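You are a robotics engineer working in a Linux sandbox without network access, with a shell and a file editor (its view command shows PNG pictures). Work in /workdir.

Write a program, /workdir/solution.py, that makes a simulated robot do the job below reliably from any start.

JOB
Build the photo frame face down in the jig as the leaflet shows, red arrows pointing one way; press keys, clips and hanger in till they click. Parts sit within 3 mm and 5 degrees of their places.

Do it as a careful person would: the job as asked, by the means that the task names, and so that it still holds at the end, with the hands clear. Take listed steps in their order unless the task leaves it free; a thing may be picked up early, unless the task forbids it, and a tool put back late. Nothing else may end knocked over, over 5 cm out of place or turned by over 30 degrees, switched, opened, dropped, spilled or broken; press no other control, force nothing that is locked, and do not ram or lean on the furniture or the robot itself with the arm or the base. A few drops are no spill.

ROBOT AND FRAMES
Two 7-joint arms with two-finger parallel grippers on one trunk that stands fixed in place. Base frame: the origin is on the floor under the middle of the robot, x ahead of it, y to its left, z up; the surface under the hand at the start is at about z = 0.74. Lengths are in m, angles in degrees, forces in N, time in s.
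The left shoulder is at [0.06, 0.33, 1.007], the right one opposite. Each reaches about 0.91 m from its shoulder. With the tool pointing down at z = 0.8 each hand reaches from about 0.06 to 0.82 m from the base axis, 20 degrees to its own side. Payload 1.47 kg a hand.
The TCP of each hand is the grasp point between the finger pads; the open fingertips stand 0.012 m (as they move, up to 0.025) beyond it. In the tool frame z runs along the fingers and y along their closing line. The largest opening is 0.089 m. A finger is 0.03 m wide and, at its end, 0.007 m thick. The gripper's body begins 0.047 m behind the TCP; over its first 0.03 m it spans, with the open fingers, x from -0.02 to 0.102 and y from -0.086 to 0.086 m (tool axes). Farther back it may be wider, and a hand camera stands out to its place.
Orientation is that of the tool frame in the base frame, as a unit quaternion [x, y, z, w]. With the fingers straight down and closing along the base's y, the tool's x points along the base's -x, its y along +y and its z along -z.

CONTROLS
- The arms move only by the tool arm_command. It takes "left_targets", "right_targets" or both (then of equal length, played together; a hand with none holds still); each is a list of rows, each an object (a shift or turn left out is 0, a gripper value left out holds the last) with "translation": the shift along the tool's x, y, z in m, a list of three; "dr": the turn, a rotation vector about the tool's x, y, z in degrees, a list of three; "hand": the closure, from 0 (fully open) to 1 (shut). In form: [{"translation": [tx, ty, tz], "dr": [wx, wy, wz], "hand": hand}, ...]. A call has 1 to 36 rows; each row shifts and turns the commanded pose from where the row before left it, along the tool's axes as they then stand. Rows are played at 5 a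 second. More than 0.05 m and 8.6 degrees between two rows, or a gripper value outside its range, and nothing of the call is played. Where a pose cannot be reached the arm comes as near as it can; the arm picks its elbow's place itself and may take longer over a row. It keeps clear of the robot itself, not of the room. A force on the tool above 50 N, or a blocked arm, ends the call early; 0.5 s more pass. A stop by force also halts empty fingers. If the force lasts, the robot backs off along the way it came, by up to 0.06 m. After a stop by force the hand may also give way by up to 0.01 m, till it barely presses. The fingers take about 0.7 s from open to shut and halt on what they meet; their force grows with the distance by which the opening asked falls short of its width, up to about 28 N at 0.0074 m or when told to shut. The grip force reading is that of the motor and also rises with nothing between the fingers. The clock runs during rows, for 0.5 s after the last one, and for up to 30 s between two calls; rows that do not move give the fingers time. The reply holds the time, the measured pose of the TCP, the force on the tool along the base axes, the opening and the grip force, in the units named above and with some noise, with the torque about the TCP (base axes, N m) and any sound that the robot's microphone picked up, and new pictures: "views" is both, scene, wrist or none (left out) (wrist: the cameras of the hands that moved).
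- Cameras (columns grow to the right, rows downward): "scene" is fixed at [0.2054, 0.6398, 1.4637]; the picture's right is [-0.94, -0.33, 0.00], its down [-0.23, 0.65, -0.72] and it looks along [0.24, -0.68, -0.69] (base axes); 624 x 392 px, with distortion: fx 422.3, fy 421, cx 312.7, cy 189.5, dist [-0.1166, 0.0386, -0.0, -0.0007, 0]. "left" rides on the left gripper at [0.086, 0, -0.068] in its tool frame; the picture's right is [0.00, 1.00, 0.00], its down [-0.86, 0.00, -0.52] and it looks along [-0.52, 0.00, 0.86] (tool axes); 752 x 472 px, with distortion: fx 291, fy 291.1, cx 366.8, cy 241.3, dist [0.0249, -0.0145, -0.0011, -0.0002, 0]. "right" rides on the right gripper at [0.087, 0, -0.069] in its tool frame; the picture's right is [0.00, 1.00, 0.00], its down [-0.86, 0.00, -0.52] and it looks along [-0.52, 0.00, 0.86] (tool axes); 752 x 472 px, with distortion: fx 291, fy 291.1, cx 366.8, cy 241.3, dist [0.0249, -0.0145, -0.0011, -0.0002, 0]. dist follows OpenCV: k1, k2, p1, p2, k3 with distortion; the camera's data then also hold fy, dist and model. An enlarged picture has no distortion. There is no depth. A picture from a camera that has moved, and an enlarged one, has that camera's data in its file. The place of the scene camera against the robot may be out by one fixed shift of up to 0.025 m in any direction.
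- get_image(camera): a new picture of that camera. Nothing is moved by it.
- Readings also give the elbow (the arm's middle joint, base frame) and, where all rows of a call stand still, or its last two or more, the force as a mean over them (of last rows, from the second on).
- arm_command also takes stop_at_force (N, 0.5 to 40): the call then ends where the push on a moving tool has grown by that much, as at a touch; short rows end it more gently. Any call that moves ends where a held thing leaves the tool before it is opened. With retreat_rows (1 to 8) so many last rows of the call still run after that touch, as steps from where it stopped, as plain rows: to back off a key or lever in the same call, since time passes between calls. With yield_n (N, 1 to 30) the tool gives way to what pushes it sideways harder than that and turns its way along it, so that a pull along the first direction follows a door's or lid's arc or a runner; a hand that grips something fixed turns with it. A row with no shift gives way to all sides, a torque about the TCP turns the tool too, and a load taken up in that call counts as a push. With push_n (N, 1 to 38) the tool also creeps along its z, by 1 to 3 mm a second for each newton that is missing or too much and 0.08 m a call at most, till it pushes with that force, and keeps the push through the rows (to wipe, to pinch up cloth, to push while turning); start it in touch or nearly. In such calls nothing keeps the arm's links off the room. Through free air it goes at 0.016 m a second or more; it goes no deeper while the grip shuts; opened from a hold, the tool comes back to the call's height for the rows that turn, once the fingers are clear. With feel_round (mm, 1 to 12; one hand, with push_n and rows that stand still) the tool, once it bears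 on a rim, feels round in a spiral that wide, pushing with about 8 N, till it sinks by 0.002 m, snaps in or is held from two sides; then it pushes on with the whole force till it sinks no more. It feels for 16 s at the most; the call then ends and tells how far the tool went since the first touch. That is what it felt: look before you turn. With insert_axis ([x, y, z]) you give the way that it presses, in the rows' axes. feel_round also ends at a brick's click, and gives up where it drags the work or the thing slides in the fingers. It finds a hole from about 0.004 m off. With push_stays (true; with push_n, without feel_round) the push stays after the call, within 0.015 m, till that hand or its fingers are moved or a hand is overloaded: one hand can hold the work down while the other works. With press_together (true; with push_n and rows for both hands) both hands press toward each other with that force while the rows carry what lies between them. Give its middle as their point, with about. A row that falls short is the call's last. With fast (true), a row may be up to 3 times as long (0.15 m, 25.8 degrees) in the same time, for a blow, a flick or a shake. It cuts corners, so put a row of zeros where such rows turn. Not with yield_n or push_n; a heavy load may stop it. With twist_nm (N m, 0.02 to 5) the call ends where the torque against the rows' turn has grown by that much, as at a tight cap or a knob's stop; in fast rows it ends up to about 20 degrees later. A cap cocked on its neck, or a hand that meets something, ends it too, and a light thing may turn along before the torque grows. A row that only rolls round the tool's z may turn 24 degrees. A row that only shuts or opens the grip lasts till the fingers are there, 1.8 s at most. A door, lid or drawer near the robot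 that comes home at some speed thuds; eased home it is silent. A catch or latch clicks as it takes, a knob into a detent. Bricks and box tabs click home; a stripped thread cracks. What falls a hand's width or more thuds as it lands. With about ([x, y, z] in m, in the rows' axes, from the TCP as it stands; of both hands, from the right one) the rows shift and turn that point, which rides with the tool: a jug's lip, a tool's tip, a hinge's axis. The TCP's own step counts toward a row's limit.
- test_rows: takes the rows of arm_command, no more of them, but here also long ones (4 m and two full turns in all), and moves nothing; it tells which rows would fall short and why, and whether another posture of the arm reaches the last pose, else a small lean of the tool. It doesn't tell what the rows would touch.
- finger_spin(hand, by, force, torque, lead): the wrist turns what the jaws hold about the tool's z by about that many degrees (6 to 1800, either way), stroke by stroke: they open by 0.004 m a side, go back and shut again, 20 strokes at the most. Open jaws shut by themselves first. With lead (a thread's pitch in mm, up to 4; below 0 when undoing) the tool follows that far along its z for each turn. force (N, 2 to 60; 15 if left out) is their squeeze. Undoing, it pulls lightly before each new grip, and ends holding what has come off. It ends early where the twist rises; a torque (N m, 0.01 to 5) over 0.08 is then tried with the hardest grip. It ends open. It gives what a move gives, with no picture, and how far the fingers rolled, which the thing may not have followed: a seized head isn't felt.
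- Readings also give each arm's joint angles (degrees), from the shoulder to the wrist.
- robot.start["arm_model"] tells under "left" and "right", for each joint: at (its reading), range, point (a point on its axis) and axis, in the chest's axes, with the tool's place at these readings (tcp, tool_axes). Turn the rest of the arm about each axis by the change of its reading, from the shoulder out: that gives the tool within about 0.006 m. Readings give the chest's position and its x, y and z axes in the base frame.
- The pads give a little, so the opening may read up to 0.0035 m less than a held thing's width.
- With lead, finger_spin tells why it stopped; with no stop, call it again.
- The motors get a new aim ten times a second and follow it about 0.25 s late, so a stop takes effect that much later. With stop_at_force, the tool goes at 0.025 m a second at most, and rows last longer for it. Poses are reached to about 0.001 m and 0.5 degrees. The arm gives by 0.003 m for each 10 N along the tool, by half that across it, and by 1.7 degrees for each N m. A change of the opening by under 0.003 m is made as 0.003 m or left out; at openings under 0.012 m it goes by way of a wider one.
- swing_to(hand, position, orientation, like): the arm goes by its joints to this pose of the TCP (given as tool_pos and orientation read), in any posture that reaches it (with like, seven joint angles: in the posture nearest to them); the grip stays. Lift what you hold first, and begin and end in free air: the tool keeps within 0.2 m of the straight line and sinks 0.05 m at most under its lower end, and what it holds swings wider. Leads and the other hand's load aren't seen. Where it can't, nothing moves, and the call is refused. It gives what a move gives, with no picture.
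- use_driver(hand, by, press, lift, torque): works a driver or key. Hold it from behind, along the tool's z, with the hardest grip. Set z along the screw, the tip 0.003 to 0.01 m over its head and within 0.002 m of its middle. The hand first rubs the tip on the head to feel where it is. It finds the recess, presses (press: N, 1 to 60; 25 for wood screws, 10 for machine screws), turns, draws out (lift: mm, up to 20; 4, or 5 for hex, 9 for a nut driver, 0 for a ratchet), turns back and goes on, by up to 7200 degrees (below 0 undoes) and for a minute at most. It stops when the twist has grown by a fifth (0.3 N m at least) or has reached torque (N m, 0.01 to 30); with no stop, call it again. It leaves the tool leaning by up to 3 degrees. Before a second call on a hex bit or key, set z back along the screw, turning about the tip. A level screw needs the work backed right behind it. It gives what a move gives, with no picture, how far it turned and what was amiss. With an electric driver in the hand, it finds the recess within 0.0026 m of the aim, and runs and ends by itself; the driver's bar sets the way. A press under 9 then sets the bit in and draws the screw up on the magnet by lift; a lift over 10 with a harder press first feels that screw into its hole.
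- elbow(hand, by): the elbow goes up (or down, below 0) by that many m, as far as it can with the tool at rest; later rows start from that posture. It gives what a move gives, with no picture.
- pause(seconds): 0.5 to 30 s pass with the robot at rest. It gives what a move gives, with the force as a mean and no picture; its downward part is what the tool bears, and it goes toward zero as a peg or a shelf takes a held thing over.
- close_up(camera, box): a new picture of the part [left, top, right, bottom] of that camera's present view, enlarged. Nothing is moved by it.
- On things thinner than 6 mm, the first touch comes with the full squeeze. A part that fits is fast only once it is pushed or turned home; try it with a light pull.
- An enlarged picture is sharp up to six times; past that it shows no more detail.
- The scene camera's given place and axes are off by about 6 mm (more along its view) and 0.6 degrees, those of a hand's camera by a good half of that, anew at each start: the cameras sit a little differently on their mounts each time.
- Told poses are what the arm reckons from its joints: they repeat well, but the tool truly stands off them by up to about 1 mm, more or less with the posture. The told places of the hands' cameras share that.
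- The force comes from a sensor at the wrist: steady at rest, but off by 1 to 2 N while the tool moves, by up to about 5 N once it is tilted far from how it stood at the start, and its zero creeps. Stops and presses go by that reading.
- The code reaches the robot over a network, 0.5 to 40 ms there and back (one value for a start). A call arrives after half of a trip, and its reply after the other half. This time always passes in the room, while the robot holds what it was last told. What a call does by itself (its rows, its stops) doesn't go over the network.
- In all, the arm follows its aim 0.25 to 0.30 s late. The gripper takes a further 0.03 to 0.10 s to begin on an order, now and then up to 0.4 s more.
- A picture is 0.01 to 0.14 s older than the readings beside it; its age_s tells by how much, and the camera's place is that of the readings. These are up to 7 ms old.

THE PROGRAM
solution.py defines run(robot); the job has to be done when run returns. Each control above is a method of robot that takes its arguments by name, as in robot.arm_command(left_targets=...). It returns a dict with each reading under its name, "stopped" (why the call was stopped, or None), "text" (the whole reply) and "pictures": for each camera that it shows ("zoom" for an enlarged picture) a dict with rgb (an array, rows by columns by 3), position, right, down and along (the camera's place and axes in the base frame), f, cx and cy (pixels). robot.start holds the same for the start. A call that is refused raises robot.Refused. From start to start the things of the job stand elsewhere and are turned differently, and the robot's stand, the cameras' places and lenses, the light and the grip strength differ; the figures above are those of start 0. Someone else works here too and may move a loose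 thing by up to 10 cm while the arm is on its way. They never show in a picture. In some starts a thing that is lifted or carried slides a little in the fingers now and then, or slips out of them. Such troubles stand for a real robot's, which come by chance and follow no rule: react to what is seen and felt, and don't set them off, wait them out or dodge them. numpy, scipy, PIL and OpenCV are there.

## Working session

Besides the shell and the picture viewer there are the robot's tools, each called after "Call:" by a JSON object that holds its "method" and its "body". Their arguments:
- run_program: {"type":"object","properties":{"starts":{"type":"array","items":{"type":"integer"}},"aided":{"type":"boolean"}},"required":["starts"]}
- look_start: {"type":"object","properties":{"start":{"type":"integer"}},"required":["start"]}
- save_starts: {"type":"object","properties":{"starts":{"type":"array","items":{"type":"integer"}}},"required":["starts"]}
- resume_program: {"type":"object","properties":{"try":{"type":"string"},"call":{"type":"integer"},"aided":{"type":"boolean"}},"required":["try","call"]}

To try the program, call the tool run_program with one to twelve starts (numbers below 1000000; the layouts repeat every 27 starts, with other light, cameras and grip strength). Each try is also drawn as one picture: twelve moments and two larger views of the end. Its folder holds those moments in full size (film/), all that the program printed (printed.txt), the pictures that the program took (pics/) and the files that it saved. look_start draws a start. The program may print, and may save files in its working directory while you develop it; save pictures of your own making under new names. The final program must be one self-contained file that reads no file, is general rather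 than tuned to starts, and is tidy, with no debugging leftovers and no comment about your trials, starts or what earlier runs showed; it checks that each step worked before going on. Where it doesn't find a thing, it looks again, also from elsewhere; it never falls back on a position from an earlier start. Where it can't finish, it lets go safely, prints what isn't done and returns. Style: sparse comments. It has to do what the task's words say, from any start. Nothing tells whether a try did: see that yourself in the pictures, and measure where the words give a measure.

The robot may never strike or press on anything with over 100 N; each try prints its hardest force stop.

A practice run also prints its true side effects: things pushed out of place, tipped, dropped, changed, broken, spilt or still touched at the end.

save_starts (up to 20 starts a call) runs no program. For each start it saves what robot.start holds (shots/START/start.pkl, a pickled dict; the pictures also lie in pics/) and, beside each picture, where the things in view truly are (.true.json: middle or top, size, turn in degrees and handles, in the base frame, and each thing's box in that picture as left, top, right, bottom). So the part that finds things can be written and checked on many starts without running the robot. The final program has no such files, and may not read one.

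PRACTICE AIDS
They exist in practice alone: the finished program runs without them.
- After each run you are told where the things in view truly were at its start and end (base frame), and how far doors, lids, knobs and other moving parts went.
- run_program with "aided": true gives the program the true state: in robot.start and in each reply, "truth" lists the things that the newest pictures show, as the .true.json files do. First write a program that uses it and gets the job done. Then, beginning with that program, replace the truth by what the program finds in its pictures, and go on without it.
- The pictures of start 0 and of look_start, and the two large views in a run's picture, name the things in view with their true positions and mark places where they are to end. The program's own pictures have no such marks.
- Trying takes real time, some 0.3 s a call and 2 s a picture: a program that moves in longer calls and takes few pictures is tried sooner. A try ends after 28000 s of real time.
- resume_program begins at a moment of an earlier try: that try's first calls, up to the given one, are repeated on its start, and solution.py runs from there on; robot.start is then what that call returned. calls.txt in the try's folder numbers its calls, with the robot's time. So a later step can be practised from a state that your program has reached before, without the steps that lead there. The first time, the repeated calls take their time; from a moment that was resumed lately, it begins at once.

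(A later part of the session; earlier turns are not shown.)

View /workdir/runs/063_start370/film.png

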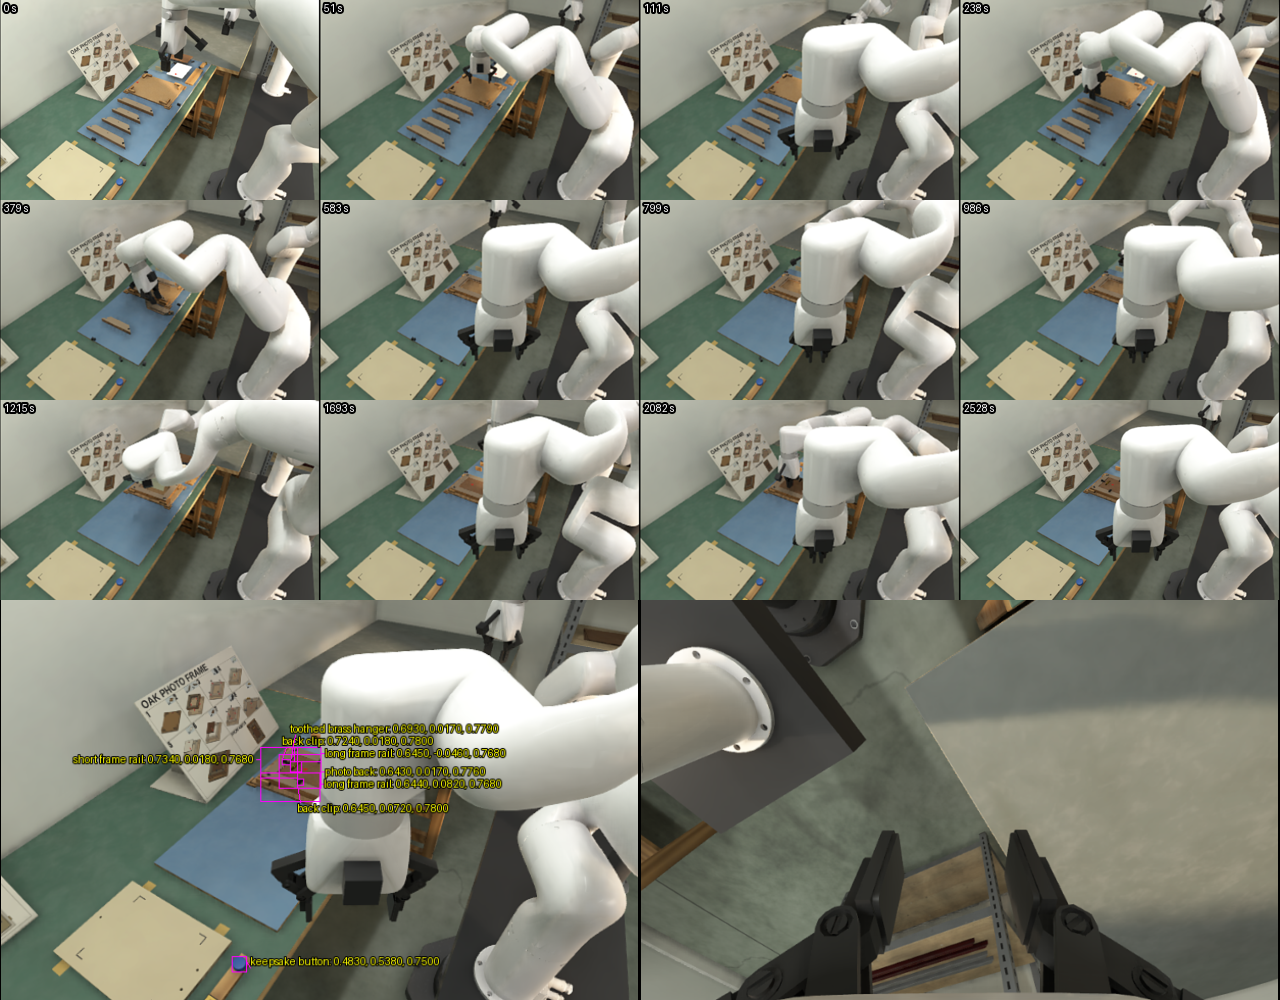

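```bash
cd /workdir; wc -l src/*; ls dev
```

```text
   117 src/a_base.py
   264 src/b_vision.py
   560 src/c_arm.py
   158 src/d_parts.py
    92 src/e_grasp.py
   258 src/f_find.py
   343 src/g_bench.py
   288 src/h_hands.py
   593 src/i_build.py
  2673 total
base0.py
build.py
cal1.py
cal2.py
ctx.sh
dv.py
e1.py
e10.py
e11.py
e12.py
e13.py
e14.py
e15.py
e16.py
e17.py
e18.py
e19.py
e2.py
e20.py
e21.py
e22.py
e23.py
e24.py
e25.py
e3.py
e4.py
e5.py
e6.py
e7.py
e8.py
e9.py
ed.py
k1.py
k2.py
k3.py
k4.py
k5.py
keys.pkl
keys.py
lg.py
lg.sh
lib.py
lint.py
mont.py
ortho.py
p1.py
s1.py
s2.py
s3.py
s4.py
s5.py
slips.py
t.py
t2.py
t3.py
tap.py
truth.py
```

```bash
cd /workdir && cat src/c_arm.py
```

```text
# ---------------------------------------------------------------- gripper and obstacles

OPEN = 0.0889
HALF_FINGER = 0.015


def fingertip(gap):
    """How far the fingertips stand beyond the TCP; the fingers swing on 55 mm links."""
    return np.sqrt(0.055 ** 2 - (gap / 2 - 0.009) ** 2) - 0.0302


def closure(gap):
    return float(np.clip(1 - gap / OPEN, 0, 1))


def finger_blocks(gap):
    g, t = gap / 2 / MM, fingertip(gap) / MM
    one = [block((-16, 16), (g, g + 7), (t - 41, t)),
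           block((-8, 8), (g, g + 14), (t - 48, t - 11)),
           block((-14, 14), (g + 3, g + 19), (t - 75, t - 38)),
           block((-8, 8), (g + 5, g + 27), (t - 68, t - 48)),
           block((-8, 8), (g + 5, g + 36), (t - 72, t - 55)),
           block((-7, 7), (15, min(86, g + 51)), (-85, max(t - 63 - g / 2, -56)))]
    return [P * [1, side, 1] for P in one for side in (1, -1)]


def hand_blocks(gap):
    return finger_blocks(gap) + [block((-30, 30), (-51, 51), (-85, -46)),
                                 block((-37, 37), (-50, 50), (-150, -80)),
                                 block((-61, -35), (-18, 18), (-120, -80)),
                                 block((70, 110), (-18, 18), (-104, -60)),
                                 block((35, 85), (-7, 7), (-130, -88))]


def skin(P, step):
    """Points on the faces of an upright block."""
    low, high = P.min(0), P.max(0)
    grid = np.stack(np.meshgrid(*[np.linspace(a, b, int(np.ceil((b - a) / step)) + 1)
                                  for a, b in zip(low, high)]), -1).reshape(-1, 3)
    return grid[(np.isclose(grid, low) | np.isclose(grid, high)).any(1)]


@functools.lru_cache(maxsize=300)
def _hand_skin(gap, step):
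    return np.vstack([skin(P, step) for P in hand_blocks(gap)])


def hand_skin(gap, step=0.025):
    return _hand_skin(round(float(gap), 3), step)


@functools.lru_cache(maxsize=300)
def close_skin(gap):
    """Dense points on the fingers' ends, and sparser ones on the rest of the hand."""
    ends, rest = np.vstack([skin(P, 0.0024) for P in finger_blocks(gap)[:4]]), hand_skin(gap, 0.009)
    limit = fingertip(gap) - 0.026
    return ends[ends[:, 2] > limit], rest[rest[:, 2] < limit]


def hand_room(boxes, T, gap):
    """How far the hand at T stays off the boxes; all but the fingers' ends count 3.5 mm nearer."""
    ends, rest = close_skin(round(float(gap), 4))
    near = boxes.distance(apply(T, ends), 0.008).min()
    return near if near < 0 else min(near, boxes.distance(apply(T, rest), 0.0115).min() - 0.0035)


class Boxes:
    """Named obstacles."""

    def __init__(self):
        self.named = {}
        self._all = None

    def put(self, name, T, pieces):
        self.named[name] = [(T @ pose(None, (P.min(0) + P.max(0)) / 2), np.ptp(P, axis=0) / 2) for P in pieces]
        self._all = None
        return self

    def drop(self, name):
        self.named.pop(name, None)
        self._all = None

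    def without(self, *names):
        rest = Boxes()
        rest.named = {k: v for k, v in self.named.items() if k not in names}
        return rest

    def only(self, *names):
        return self.without(*set(self.named).difference(names))

    def sunk(self, name, depth):
        boxes = self.without()
        boxes.named[name] = [(raised(T, -depth), half) for T, half in self.named.get(name, ())]
        return boxes

    def corners(self):
        signs = np.array(list(itertools.product((-1, 1), repeat=3)))
        return [apply(T, signs * half) for boxes in self.named.values() for T, half in boxes]

    def near(self, P, horizon):
        if self._all is None:
            boxes = [b for group in self.named.values() for b in group]
            T, half = np.reshape([b[0] for b in boxes], (-1, 4, 4)), np.reshape([b[1] for b in boxes], (-1, 3))
            self._all = T[:, :3, :3], T[:, :3, 3], half, np.einsum("nij,nj->ni", np.abs(T[:, :3, :3]), half)
        R, centre, half, extent = self._all
        near = ((centre - extent < P.max(0) + horizon) & (centre + extent > P.min(0) - horizon)).all(1)
        return R[near], centre[near, None], half[near, None]

    def distance(self, P, horizon=0.1):
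        """Signed distance of each point to the nearest box, at most horizon."""
        R, centre, half = self.near(P, horizon)
        d = np.abs((P[None] - centre) @ R) - half
        return (norm(np.maximum(d, 0)) + np.minimum(d.max(2), 0)).min(0, initial=horizon)

    def hide(self, eye, P):
        """Which of the points lie behind a box, seen from eye?"""
        R, centre, half = self.near(np.vstack([P, eye]), 0)
        start, ray = (eye - centre) @ R, (P - eye)[None] @ R + 1e-9
        half = np.sign(ray) * np.maximum(half - 0.0004, 0.0002)
        enter, leave = ((-half - start) / ray).max(2), ((half - start) / ray).min(2)
        return ((enter < leave) & (enter > 0) & (enter < 1 - 0.0012 / norm(P - eye))).any(0)


class FingerEdges:
    """Edges of the hand's own fingers, by which its camera's true mount is found."""
    shade = "dark"
    ONE = np.array([[[10, 0, -0.85], [-10, 0, -0.95]], [[-14.5, 0, -5], [-14.45, 0, -18]],
                    [[16.1, 6.95, -9], [16.1, 6.95, -4]], [[16.1, 6, -2.1], [16.1, 3, -2.1]]]) * MM

    def outline(self, view, T, spacing=5):
        one = self.ONE + [0, view.gap / 2, fingertip(view.gap) + 0.00016]
        both = np.vstack([one, one[:, ::-1] * [1, -1, 1]])
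        X, n = along_segments(view, T, both[:, 0], both[:, 1], spacing / 2)
        outer = X[:, 0] > 0.0155
        inside = np.column_stack([0.016 * outer, X[:, 1] + np.sign(X[:, 1]) * np.where(outer, -0.0035, 0.0035),
                                  np.full(len(X), fingertip(view.gap) - 0.012)])
        away = view.project(apply(T, X)) - view.project(apply(T, inside))
        return X, n * np.sign(np.sum(away * n, 1))[:, None]


# ---------------------------------------------------------------- one arm

def subdivide(path, step, degrees):
    out = []
    for A, B in zip(path, path[1:]):
        n = int(max(1, np.ceil(max(norm(A[:3, 3] - B[:3, 3]) / step, angle(A, B) / degrees) - 1e-6)))
        out += [between(A, B, (i + 1) / n) for i in range(n)]
    return out


def sweep(A, B, extra_roll=0):
    """Poses from A to B that lean by the shortest way and roll about the tool's z."""
    pivot = np.cross(A[:3, 2], B[:3, 2])
    lean = unit(pivot) * np.arctan2(norm(pivot), A[:3, 2] @ B[:3, 2])
    rest = (expm(lean) @ A[:3, :3]).T @ B[:3, :3]
    roll = heading(rest[:, 0])
    roll -= extra_roll * np.sign(roll)
    n = int(np.ceil(max(abs(roll), np.degrees(norm(lean)), 1) / 30))
    return [pose(expm(s * lean) @ A[:3, :3] @ turn(EZ, s * roll), A[:3, 3] + s * (B[:3, 3] - A[:3, 3]))
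            for s in np.linspace(0, 1, n + 1)]


class Arm:
    RADII = np.array([0.06] * 9 + [0.052, 0.048, 0.044, 0.044])
    BERTHS = np.array([0.115] * 3 + [0.1, 0.085] + [0.07] * 4 + [0.075, 0.07, 0.055, 0.05])

    def __init__(self, robot, name, room, air):
        self.robot, self.name, self.room, self.air = robot, name, room, air
        self.side = 1 if name == "left" else -1
        self.other = None
        start = robot.start
        model = start["arm_model"][name]
        chest = pose(axes(*np.array(start["chest axes"])[1:]), start["chest position"])
        self.joint_axes = unit(model["axis"]) @ chest[:3, :3].T
        self.joint_points = apply(chest, model["point"])
        self.model_q = np.array(model["at"], float)
        self.model_T = chest @ pose(axes(*np.array(model["tool_axes"])[1:]), model["tcp"])
        self.low, self.high = np.array(model["range"], float).T
        self.shoulder = self.joint_points[0]
        self.held = self.in_hand = None
        self.clicks, self.tried, self.hindered = 0, [], []
        self.read(start)
        self.aim, self.lens = self.T, start["pictures"][name]
        self.mount = self.true_mount = inv(self.T) @ camera_pose(self.lens)

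    def read(self, reply):
        def value(key):
            return np.array(reply[f"{self.name}_{key}"], float)
        self.T = pose(Rotation.from_quat(value("orientation")).as_matrix(), value("tool_pos"))
        self.q, self.force, self.torque = value("joint angles"), value("wrist_force"), value("wrist_torque")
        self.gap = float(value("finger_gap"))
        self.clicks += any(line.startswith("heard") and ("snap" in line or "click" in line)
                           for line in reply.get("text", "").splitlines())

    def share(self, reply):
        self.read(reply)
        self.other.read(reply)

    def outline(self, gap):
        """Points on the hand and on what it holds, in the tool's frame."""
        if self.held is None:
            return hand_skin(gap)
        load = np.vstack([self.held.solid.points, self.held.skin[::60]])
        return np.vstack([hand_skin(gap), apply(self.in_hand, load)])

    def reluctance(self, T):
        """Grows with the way to the grasp pose T and with each try at it; endless once it was hindered twice."""
        tries, hindered = [sum(norm(T[:3, 3] - old[:3, 3]) < 0.008 and angle(T, old) < 15 for old in poses)
                           for poses in (self.tried, self.hindered)]
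        return np.inf if hindered > 1 else 0.5 * (norm(T[:3, 3] - self.shoulder) + tries + hindered)

    # ---- kinematics

    def chain(self, q):
        """Tool pose, Jacobian and joint points at the joint angles q."""
        R, p = np.eye(3), np.zeros(3)
        A, P = np.empty((7, 3)), np.empty((7, 3))
        for i, a in enumerate(np.radians(q - self.model_q)):
            A[i], P[i] = R @ self.joint_axes[i], R @ self.joint_points[i] + p
            R = R @ expm(self.joint_axes[i] * a)
            p = P[i] - R @ self.joint_points[i]
        T = pose(R, p) @ self.model_T
        return T, np.vstack([np.cross(A, T[:3, 3] - P).T, A.T]), P

    def converge(self, q, goal, rounds, tidy=False):
        """Least-motion steps to the goal, as the arm takes them; tidy also brings the elbow up."""
        for i in range(rounds + 1):
            T, J, _ = self.chain(q)
            e = np.r_[goal[:3, 3] - T[:3, 3], cv2.Rodrigues(goal[:3, :3] @ T[:3, :3].T)[0][:, 0]]
            pulling = tidy and i < rounds - 6
            if norm(e[:3]) < 4e-4 and norm(e[3:]) < 3e-3 and not pulling:
                return q
            gain = J.T @ np.linalg.inv(J @ J.T + 1e-4 * np.eye(6))
            dq = np.degrees(gain @ e)
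            if pulling:
                wish = np.clip(q, self.low + 25, self.high - 25) - q
                wish[2] -= 0.5 * q[2]
                dq += 0.5 * (wish - gain @ (J @ wish))
            q = q + dq * min(1, 25 / (np.abs(dq).max() + 1e-9))
            if tidy:
                q[6] = wrap(q[6])
        return None

    def margin(self, q):
        return min((q - self.low).min(), (self.high - q).min())

    def strain(self, q):
        """How awkward a posture is: near the joints' ends, stretched out, or with a low elbow."""
        _, J, P = self.chain(q)
        out = unit(P[4] - P[0])
        bend, top = [unit(v - out * (v @ out)) for v in (P[3] - P[0], EZ)]
        return (ramp(-self.margin(q), -30, 0) ** 2 + ramp(norm(P[4] - P[0]), 0.6, 0.65) ** 2
                + ramp(-np.linalg.svd(J, compute_uv=False)[-1], -0.06, 0) ** 2 + 1.5 * (1 - bend @ top))

    def sound(self, q):
        return q is not None and self.margin(q) > 2 and q[3] > 36

    def balls(self, q):
        """Centres of the balls (RADII) that cover the arm's links; the arms give each other wider BERTHS."""
        T, _, P = self.chain(q)
        return np.vstack([np.linspace(P[0], P[3], 4)[:3], np.linspace(P[3], P[4], 7)[:6], P[4], P[6],
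                          apply(T, [[0, 0, -0.245], [0, 0, -0.2]])])

    def postures(self, T):
        """Sound joint angles for the pose T, the least awkward first."""
        wrist = backed(T, 0.247)[:3, 3] - self.shoulder
        if norm(wrist) > 0.725:
            return []
        found = []
        for roll, pitch in ((0, 60), (70, 70), (-70, 70)):
            seed = np.array([-self.side * heading(wrist), 10, 0, 100, roll, pitch, 0])
            twist = heading((self.chain(seed)[0][:3, :3].T @ T[:3, :3])[:, 0])
            seed[6] = -self.side * twist
            q = self.converge(seed, T, 24, tidy=True)
            if self.sound(q) and all(np.abs(q - known).max() > 20 for known in found) and self.clear_of_base(q, T):
                found.append(q)
            if found and T[2, 2] < -0.9:
                break
        return sorted(found, key=self.strain)

    def clear_of_base(self, q, T):
        balls = self.balls(q)
        column = self.shoulder - np.outer([0.07, 0.14, 0.21], EZ)
        fixed = np.vstack([column, column * [1, -1, 1], balls[:3]])
        upper_arm = self.other.shoulder + np.outer([0, 0.09, 0.18, 0.27], EZ)
        points = apply(T, hand_skin(0.04))
        return (cdist(points, fixed).min() > 0.085 and cdist(balls[9:], fixed).min() > 0.125
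                and cdist(points, upper_arm).min() > 0.15 and cdist(balls, upper_arm).min() > 0.22)

    def links_clear(self, q):
        return (self.air.distance(self.balls(q)[3:]) - self.RADII[3:]).min() > 0.005

    def clear(self, q, T, gap, spacing):
        """Do hand, load and links keep their distance from the bench and the other arm?"""
        points, balls, other = apply(T, self.outline(gap)), self.balls(q), self.other
        if self.air.distance(points, 0.03).min() < spacing or not self.clear_of_base(q, T) or not self.links_clear(q):
            return False
        theirs = other.balls(other.q)
        their_hand = Boxes().put("hand", other.T, hand_blocks(other.gap))
        return ((cdist(balls, theirs) - self.BERTHS - self.BERTHS[:, None]).min() > 0.012
                and (cdist(points, theirs) - self.BERTHS).min() > 0.012
                and (their_hand.distance(balls, 0.2) - self.BERTHS).min() > 0.012
                and their_hand.distance(points, 0.03).min() > spacing)

    def rehearse(self, q, path, gap=None, spacing=0.008):
        """Joint angles after the path, or None; with a gap, also looks for collisions."""
        for A, B in zip(path, path[1:]):
            for T in subdivide([A, B], 0.025, 10):
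                q = self.converge(q, T, 5)
                if not self.sound(q) or (gap is not None and not self.clear(q, T, gap, spacing)):
                    return None
            if not self.clear_of_base(q, B):
                return None
        return q

    def posture_for(self, path):
        """A posture at the path's first pose from which the arm can follow all of it."""
        return next((q for q in self.postures(path[0]) if self.rehearse(q, path) is not None), None)

    def aloft(self, T, way, gap, least=0.0):
        """The pose T, moved along way until hand and load are in free air."""
        points = apply(T, self.outline(gap))
        for d in np.arange(least, 0.25, 0.005):
            if self.air.distance(points + way * d, 0.02).min() > 0.01:
                return shifted(T, way * d)
        raise NoWay(f"no free air over {T[:3, 3].round(3)}")

    # ---- motion

    def play(self, poses, gaps=None, bearing=False, **options):
        """One row for each pose; tells why the arm stopped. A tool that is bearing on something lags its aim."""
        rows = []
        for i, T in enumerate(poses):
            step = inv(poses[i - 1] if i else self.aim) @ T
            rows.append({"translation": step[:3, 3].tolist(), "dr": np.degrees(logm(step)).tolist()})
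            if gaps is not None:
                rows[-1]["hand"] = closure(gaps[i])
        try:
            reply = self.robot.arm_command(**{self.name + "_targets": rows}, **options)
        except self.robot.Refused as refusal:
            raise NoWay(f"{self.name} arm refused: {refusal}") from refusal
        self.share(reply)
        self.aim, stopped = poses[-1], reply["stopped"]
        if stopped or not bearing:
            if stopped or "push_n" in options or norm(self.T[:3, 3] - self.aim[:3, 3]) > 0.004:
                self.aim = pose(self.aim[:3, :3], self.T[:3, 3])
            if angle(self.T, self.aim) > 1.2:
                self.aim = pose(self.T[:3, :3], self.aim[:3, 3])
        if stopped and "left the tool" in stopped:
            self.rest()
            self.check_hold()
            done = self.nearest(poses)
            return self.play(poses[done:], gaps and gaps[done:], bearing, **options)
        return stopped

    def nearest(self, poses):
        return int(np.argmin([norm(T[:3, 3] - self.T[:3, 3]) + angle(T, self.T) * MM for T in poses]))

    def check_hold(self):
        if self.held is not None and self.gap < 0.0009:
            raise Failed(f"the {self.held.name} slipped out")

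    def follow(self, path, gap=None, step=0.03, degrees=7.5, still=0):
        poses = subdivide([self.aim] + list(path), step, degrees)
        poses = [between(self.aim, poses[0], 0.4)] + poses[:-1] + [between(([self.aim] + poses)[-2], poses[-1], 0.7)]
        poses += [path[-1]] * (1 + still)
        for i in range(0, len(poses), 36):
            part = poses[i:i + 36]
            stopped = self.play(part, None if gap is None else [gap] * len(part))
            if stopped:
                raise Failed(f"{self.name} arm stopped: {stopped}")
            if norm(self.T[:3, 3] - part[-1][:3, 3]) > 0.012:
                self.play(subdivide([self.aim] + poses[self.nearest(poses)::-1][:12], step, degrees)[:36])
                raise NoWay(f"{self.name} arm fell short of {part[-1][:3, 3].round(3)}")

    def settle(self, T, tolerance=0.0004, tries=4):
        """Take out what the joints' friction leaves between the tool and the pose T."""
        for i in range(tries):
            miss = T[:3, 3] - self.T[:3, 3]
            if norm(miss) < tolerance and angle(T, self.T) < 0.35:
                return
            R = self.aim[:3, :3] if angle(T, self.T) < 0.35 else T[:3, :3] @ self.T[:3, :3].T @ self.aim[:3, :3]
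            self.play([pose(R, self.aim[:3, 3] + miss * (1 if norm(miss) > 0.0015 else 0.6))])

    def set_gap(self, gap, rows=3):
        self.play([self.aim] * rows, [gap] * rows)

    def rest(self, seconds=0.5):
        self.share(self.robot.pause(seconds=seconds))

    def touch(self, way, force, step=0.001):
        """Go along the vector way until the push has grown by force; tells whether it has."""
        poses = subdivide([self.aim, shifted(self.aim, way)], max(step, norm(way) / 36), 8)
        return bool(self.play(poses, bearing=True, stop_at_force=force))

    def ease(self):
        """Take the load off the tool by aiming it where it is."""
        if norm(self.T[:3, 3] - self.aim[:3, 3]) > 0.0008:
            self.play(subdivide([self.aim, pose(self.aim[:3, :3], self.T[:3, 3])], 0.005, 8), bearing=True)

    def wiggle(self, radius, twist=0.0):
        """From a touch, spiral under a light push, so that what rests on an edge slides off it."""
        start, tips = self.aim, apply(self.aim, EZ * fingertip(self.gap))
        spiral = arc(radius, span=(0, 1080), count=31) * np.linspace(0.4, 1, 31)[:, None]
        poses = [turned(shifted(start, [x, y, -0.003]), turn(EZ, twist * np.sin(0.9 * i)), tips)
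                 for i, (x, y) in enumerate(spiral)]
        self.play(poses + [raised(start, -0.003)], bearing=True)
        self.ease()

    def push(self, force, rows):
        # Under load the arm gives away from its shoulder; the slanted aim makes up for that.
        way = unit(0.34 * unit((self.shoulder - self.T[:3, 3]) * [1, 1, 0]) - EZ)
        self.play([self.aim] * rows, bearing=force > 1, push_n=force, insert_axis=(way @ self.aim[:3, :3]).tolist())

    def push_home(self, clicks):
        """From a touch, push down harder and harder till more clicks than those are heard; then ease off."""
        for force in (13, 22, 30, 38):
            if self.clicks == clicks:
                self.push(force, 6)
        self.push(1, 10)
        return self.clicks > clicks

    def withdraw(self, way):
        """Leave a contact; only in free air does the reading tell where the arm is aimed."""
        self.play(subdivide([self.aim, shifted(self.aim, way)], 0.008, 8))
        self.aim = pose(self.aim[:3, :3], self.T[:3, 3])

    def routes(self, A, B):
        top = max(A[2, 3], B[2, 3])
        for extra_roll in (0, 360):
            yield sweep(A, B, extra_roll)
        for lift, inward in ((0.0, 0), (0.05, 0), (0.06, 0.08), (0.14, 0), (0.14, 0.12)):
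            ends = [shifted(T, [-inward * (T[0, 3] > 0.42), 0, top + lift - T[2, 3]]) for T in (A, B)]
            for extra_roll in (0, 360):
                yield [A] + sweep(*ends, extra_roll) + [B]

    def travel(self, T, then=(), gap=None, step=0.04):
        """Go through free air to T, arriving in a posture from which the poses in then can follow."""
        onward = [T] + list(then)
        best = self.posture_for(onward)
        if best is None:
            raise NoWay(f"{self.name} arm cannot reach {T[:3, 3].round(3)}")
        wide = max(self.gap, gap or 0)
        at_ends = min(self.air.distance(apply(E, self.outline(wide)), 0.03).min() for E in (self.aim, T))
        spacing = min(0.015, at_ends - 0.002)
        fallback = None
        for route in self.routes(self.aim, T):
            q = self.rehearse(self.q, route)
            if q is None or self.rehearse(q, onward) is None or self.rehearse(self.q, route, wide, spacing) is None:
                continue
            if self.strain(q) < self.strain(best) + (0.3 if self.held is None else 0.8):
                return self.follow(route[1:], gap, step)
            fallback = fallback or route
        if self.swing(T, best, wide, spacing):
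            return self.follow([T], gap, step)
        if fallback is None:
            raise NoWay(f"{self.name} arm finds no way to {T[:3, 3].round(3)}")
        self.follow(fallback[1:], gap, step)

    def swing(self, T, goal, gap, spacing):
        """Change posture high above the bench and end above T."""
        for level, inward in ((0.88, 0), (0.95, 0), (0.95, 0.1), (1.05, 0.05), (1.12, 0.15)):
            A, B = [shifted(E, [-inward * (E[0, 3] > 0.42), 0, max(0, level - E[2, 3])]) for E in (self.aim, T)]
            qa, qb = self.rehearse(self.q, [self.aim, A], gap, spacing), self.rehearse(goal, [T, B], gap, spacing)
            if qa is None or qb is None:
                continue
            if all(self.clear(q, self.chain(q)[0], gap, 0.025) for q in np.linspace(qa, qb, 24)):
                self.follow([A])
                try:
                    reply = self.robot.swing_to(hand=self.name, position=B[:3, 3].tolist(), like=qb.tolist(),
                                                orientation=Rotation.from_matrix(B[:3, :3]).as_quat().tolist())
                except self.robot.Refused:
                    continue
                self.share(reply)
                self.aim = B if norm(self.T[:3, 3] - B[:3, 3]) < 0.003 else self.T
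                if reply["stopped"]:
                    raise Failed(f"{self.name} arm stopped: {reply['stopped']}")
                return True
        return False

    # ---- its camera

    def view_of(self, pic):
        """The camera's pose is reckoned from the last reading, as the moves are; so the arm has to be at rest."""
        return View(pic, self.T @ self.true_mount, self.T, self.gap)

    def blockers(self):
        """What may stand in this camera's way: the things on the bench, and the other arm."""
        other = self.other
        links = [P + np.array([[-0.85], [0.85]]) * radius for P, radius in zip(other.balls(other.q), self.RADII)]
        things = self.room.sunk("ground", 0.003)
        return things.put("hand", other.T, hand_blocks(other.gap)).put("links", np.eye(4), links)

    def hide_robot(self, view, grow=3):
        own = finger_blocks(self.gap) + [block((-30, 36), (-51, 51), (-50, -46))]
        view.blockers = self.blockers().put("own", view.tool, own)
        if self.held is not None:
            view.blockers.put("held", view.tool @ self.in_hand, self.held.boxes)
        view.hide([apply(view.tool, P) for P in own], grow)
        return view.hide([apply(self.other.T, P) for P in hand_blocks(self.other.gap)], grow + view.f / 200)

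    def look(self):
        return self.hide_robot(self.view_of(self.robot.get_image(camera=self.name)["pictures"][self.name]))

    def zoom(self, P, span, bare=False):
        """An enlarged picture, at least span metres high, round the point P."""
        d = apply(inv(self.T @ self.true_mount), P)
        size = np.array(self.lens["rgb"].shape[1::-1])
        times = np.clip(size[1] * d[2] ** 2 / (self.lens["f"] * span * norm(d)), 1.05, 6)
        half = size / times / 2
        middle = np.clip(d[:2] / d[2] * self.lens["f"] + [self.lens["cx"], self.lens["cy"]], half, size - half)
        box = [int(round(v)) for v in (*(middle - half), *(middle + half))]
        view = self.view_of(self.robot.close_up(camera=self.name, box=box)["pictures"]["zoom"])
        return view if bare else self.hide_robot(view)

    def eye_pose(self, P, sight, distance, camera_side, slant=20):
        """Tool pose whose camera sees P along sight, the fingers slant degrees off that line."""
        sight = unit(sight)
        R = axes(np.cross(sight, turn(EZ, camera_side)[:, 0]), sight) @ turn(EY, slant)
        return pose(R, P - sight * distance - R @ self.true_mount[:3, 3])

    def vantage(self, P, sight, distance):
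        """Bring the camera to where it sees P along sight; tells whether the arm got there."""
        poses = [self.eye_pose(P, sight, distance, side, slant) for slant in (12, 33) for side in range(5, 360, 30)]
        poses.sort(key=lambda T: angle(T, self.T) / 150 + 2 * T[2, 2])
        options = []
        for T in poses:
            q = self.posture_for([T]) if T[2, 2] < -0.6 and (distance < 0.2 or sight @ T[:3, 2] > 0.95) else None
            if q is not None and self.clear(q, T, OPEN, 0.015):
                options.append((self.strain(q) + angle(T, self.T) / 200 + T[2, 2], T))
                if len(options) == 4 or self.strain(q) < 0.1:
                    break
        for _, T in sorted(options, key=lambda option: option[0]):
            try:
                self.travel(T, gap=OPEN)
            except NoWay:
                continue
            self.rest()
            return True
        return False

    def calibrate(self):
        """Find how the camera truly sits on the hand, from the open fingers in its picture."""
        views = []
        for side in (1, -1):
            tip = apply(self.T, [0.002, side * (self.gap / 2 + 0.002), fingertip(self.gap) - 0.004])
            view = self.zoom(tip, 0.038, bare=True)
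            view.C = self.mount
            views.append(view)
        edges, best = FingerEdges(), (None, 0)
        for shift in sorted(itertools.product((0, -3, 3, -6, 6), repeat=3), key=norm):
            start = pose(None, np.array(shift) * MM)
            T, _ = fit(edges, views, start, (5, 5, 5, 0.2, 0.2, 0.2), (30, 20, 12), slack=1e-3)
            found = fit(edges, views, T, (2, 2, 2, 0.4, 0.4, 0.4), (8, 4, 2, 2), slack=1e-3, within=1)
            best = best_of([best, found])
            if best[1] > 0.85:
                break
        if best[1] > 0.6:
            self.true_mount = inv(best[0]) @ self.mount
        return best[1] > 0.6
```

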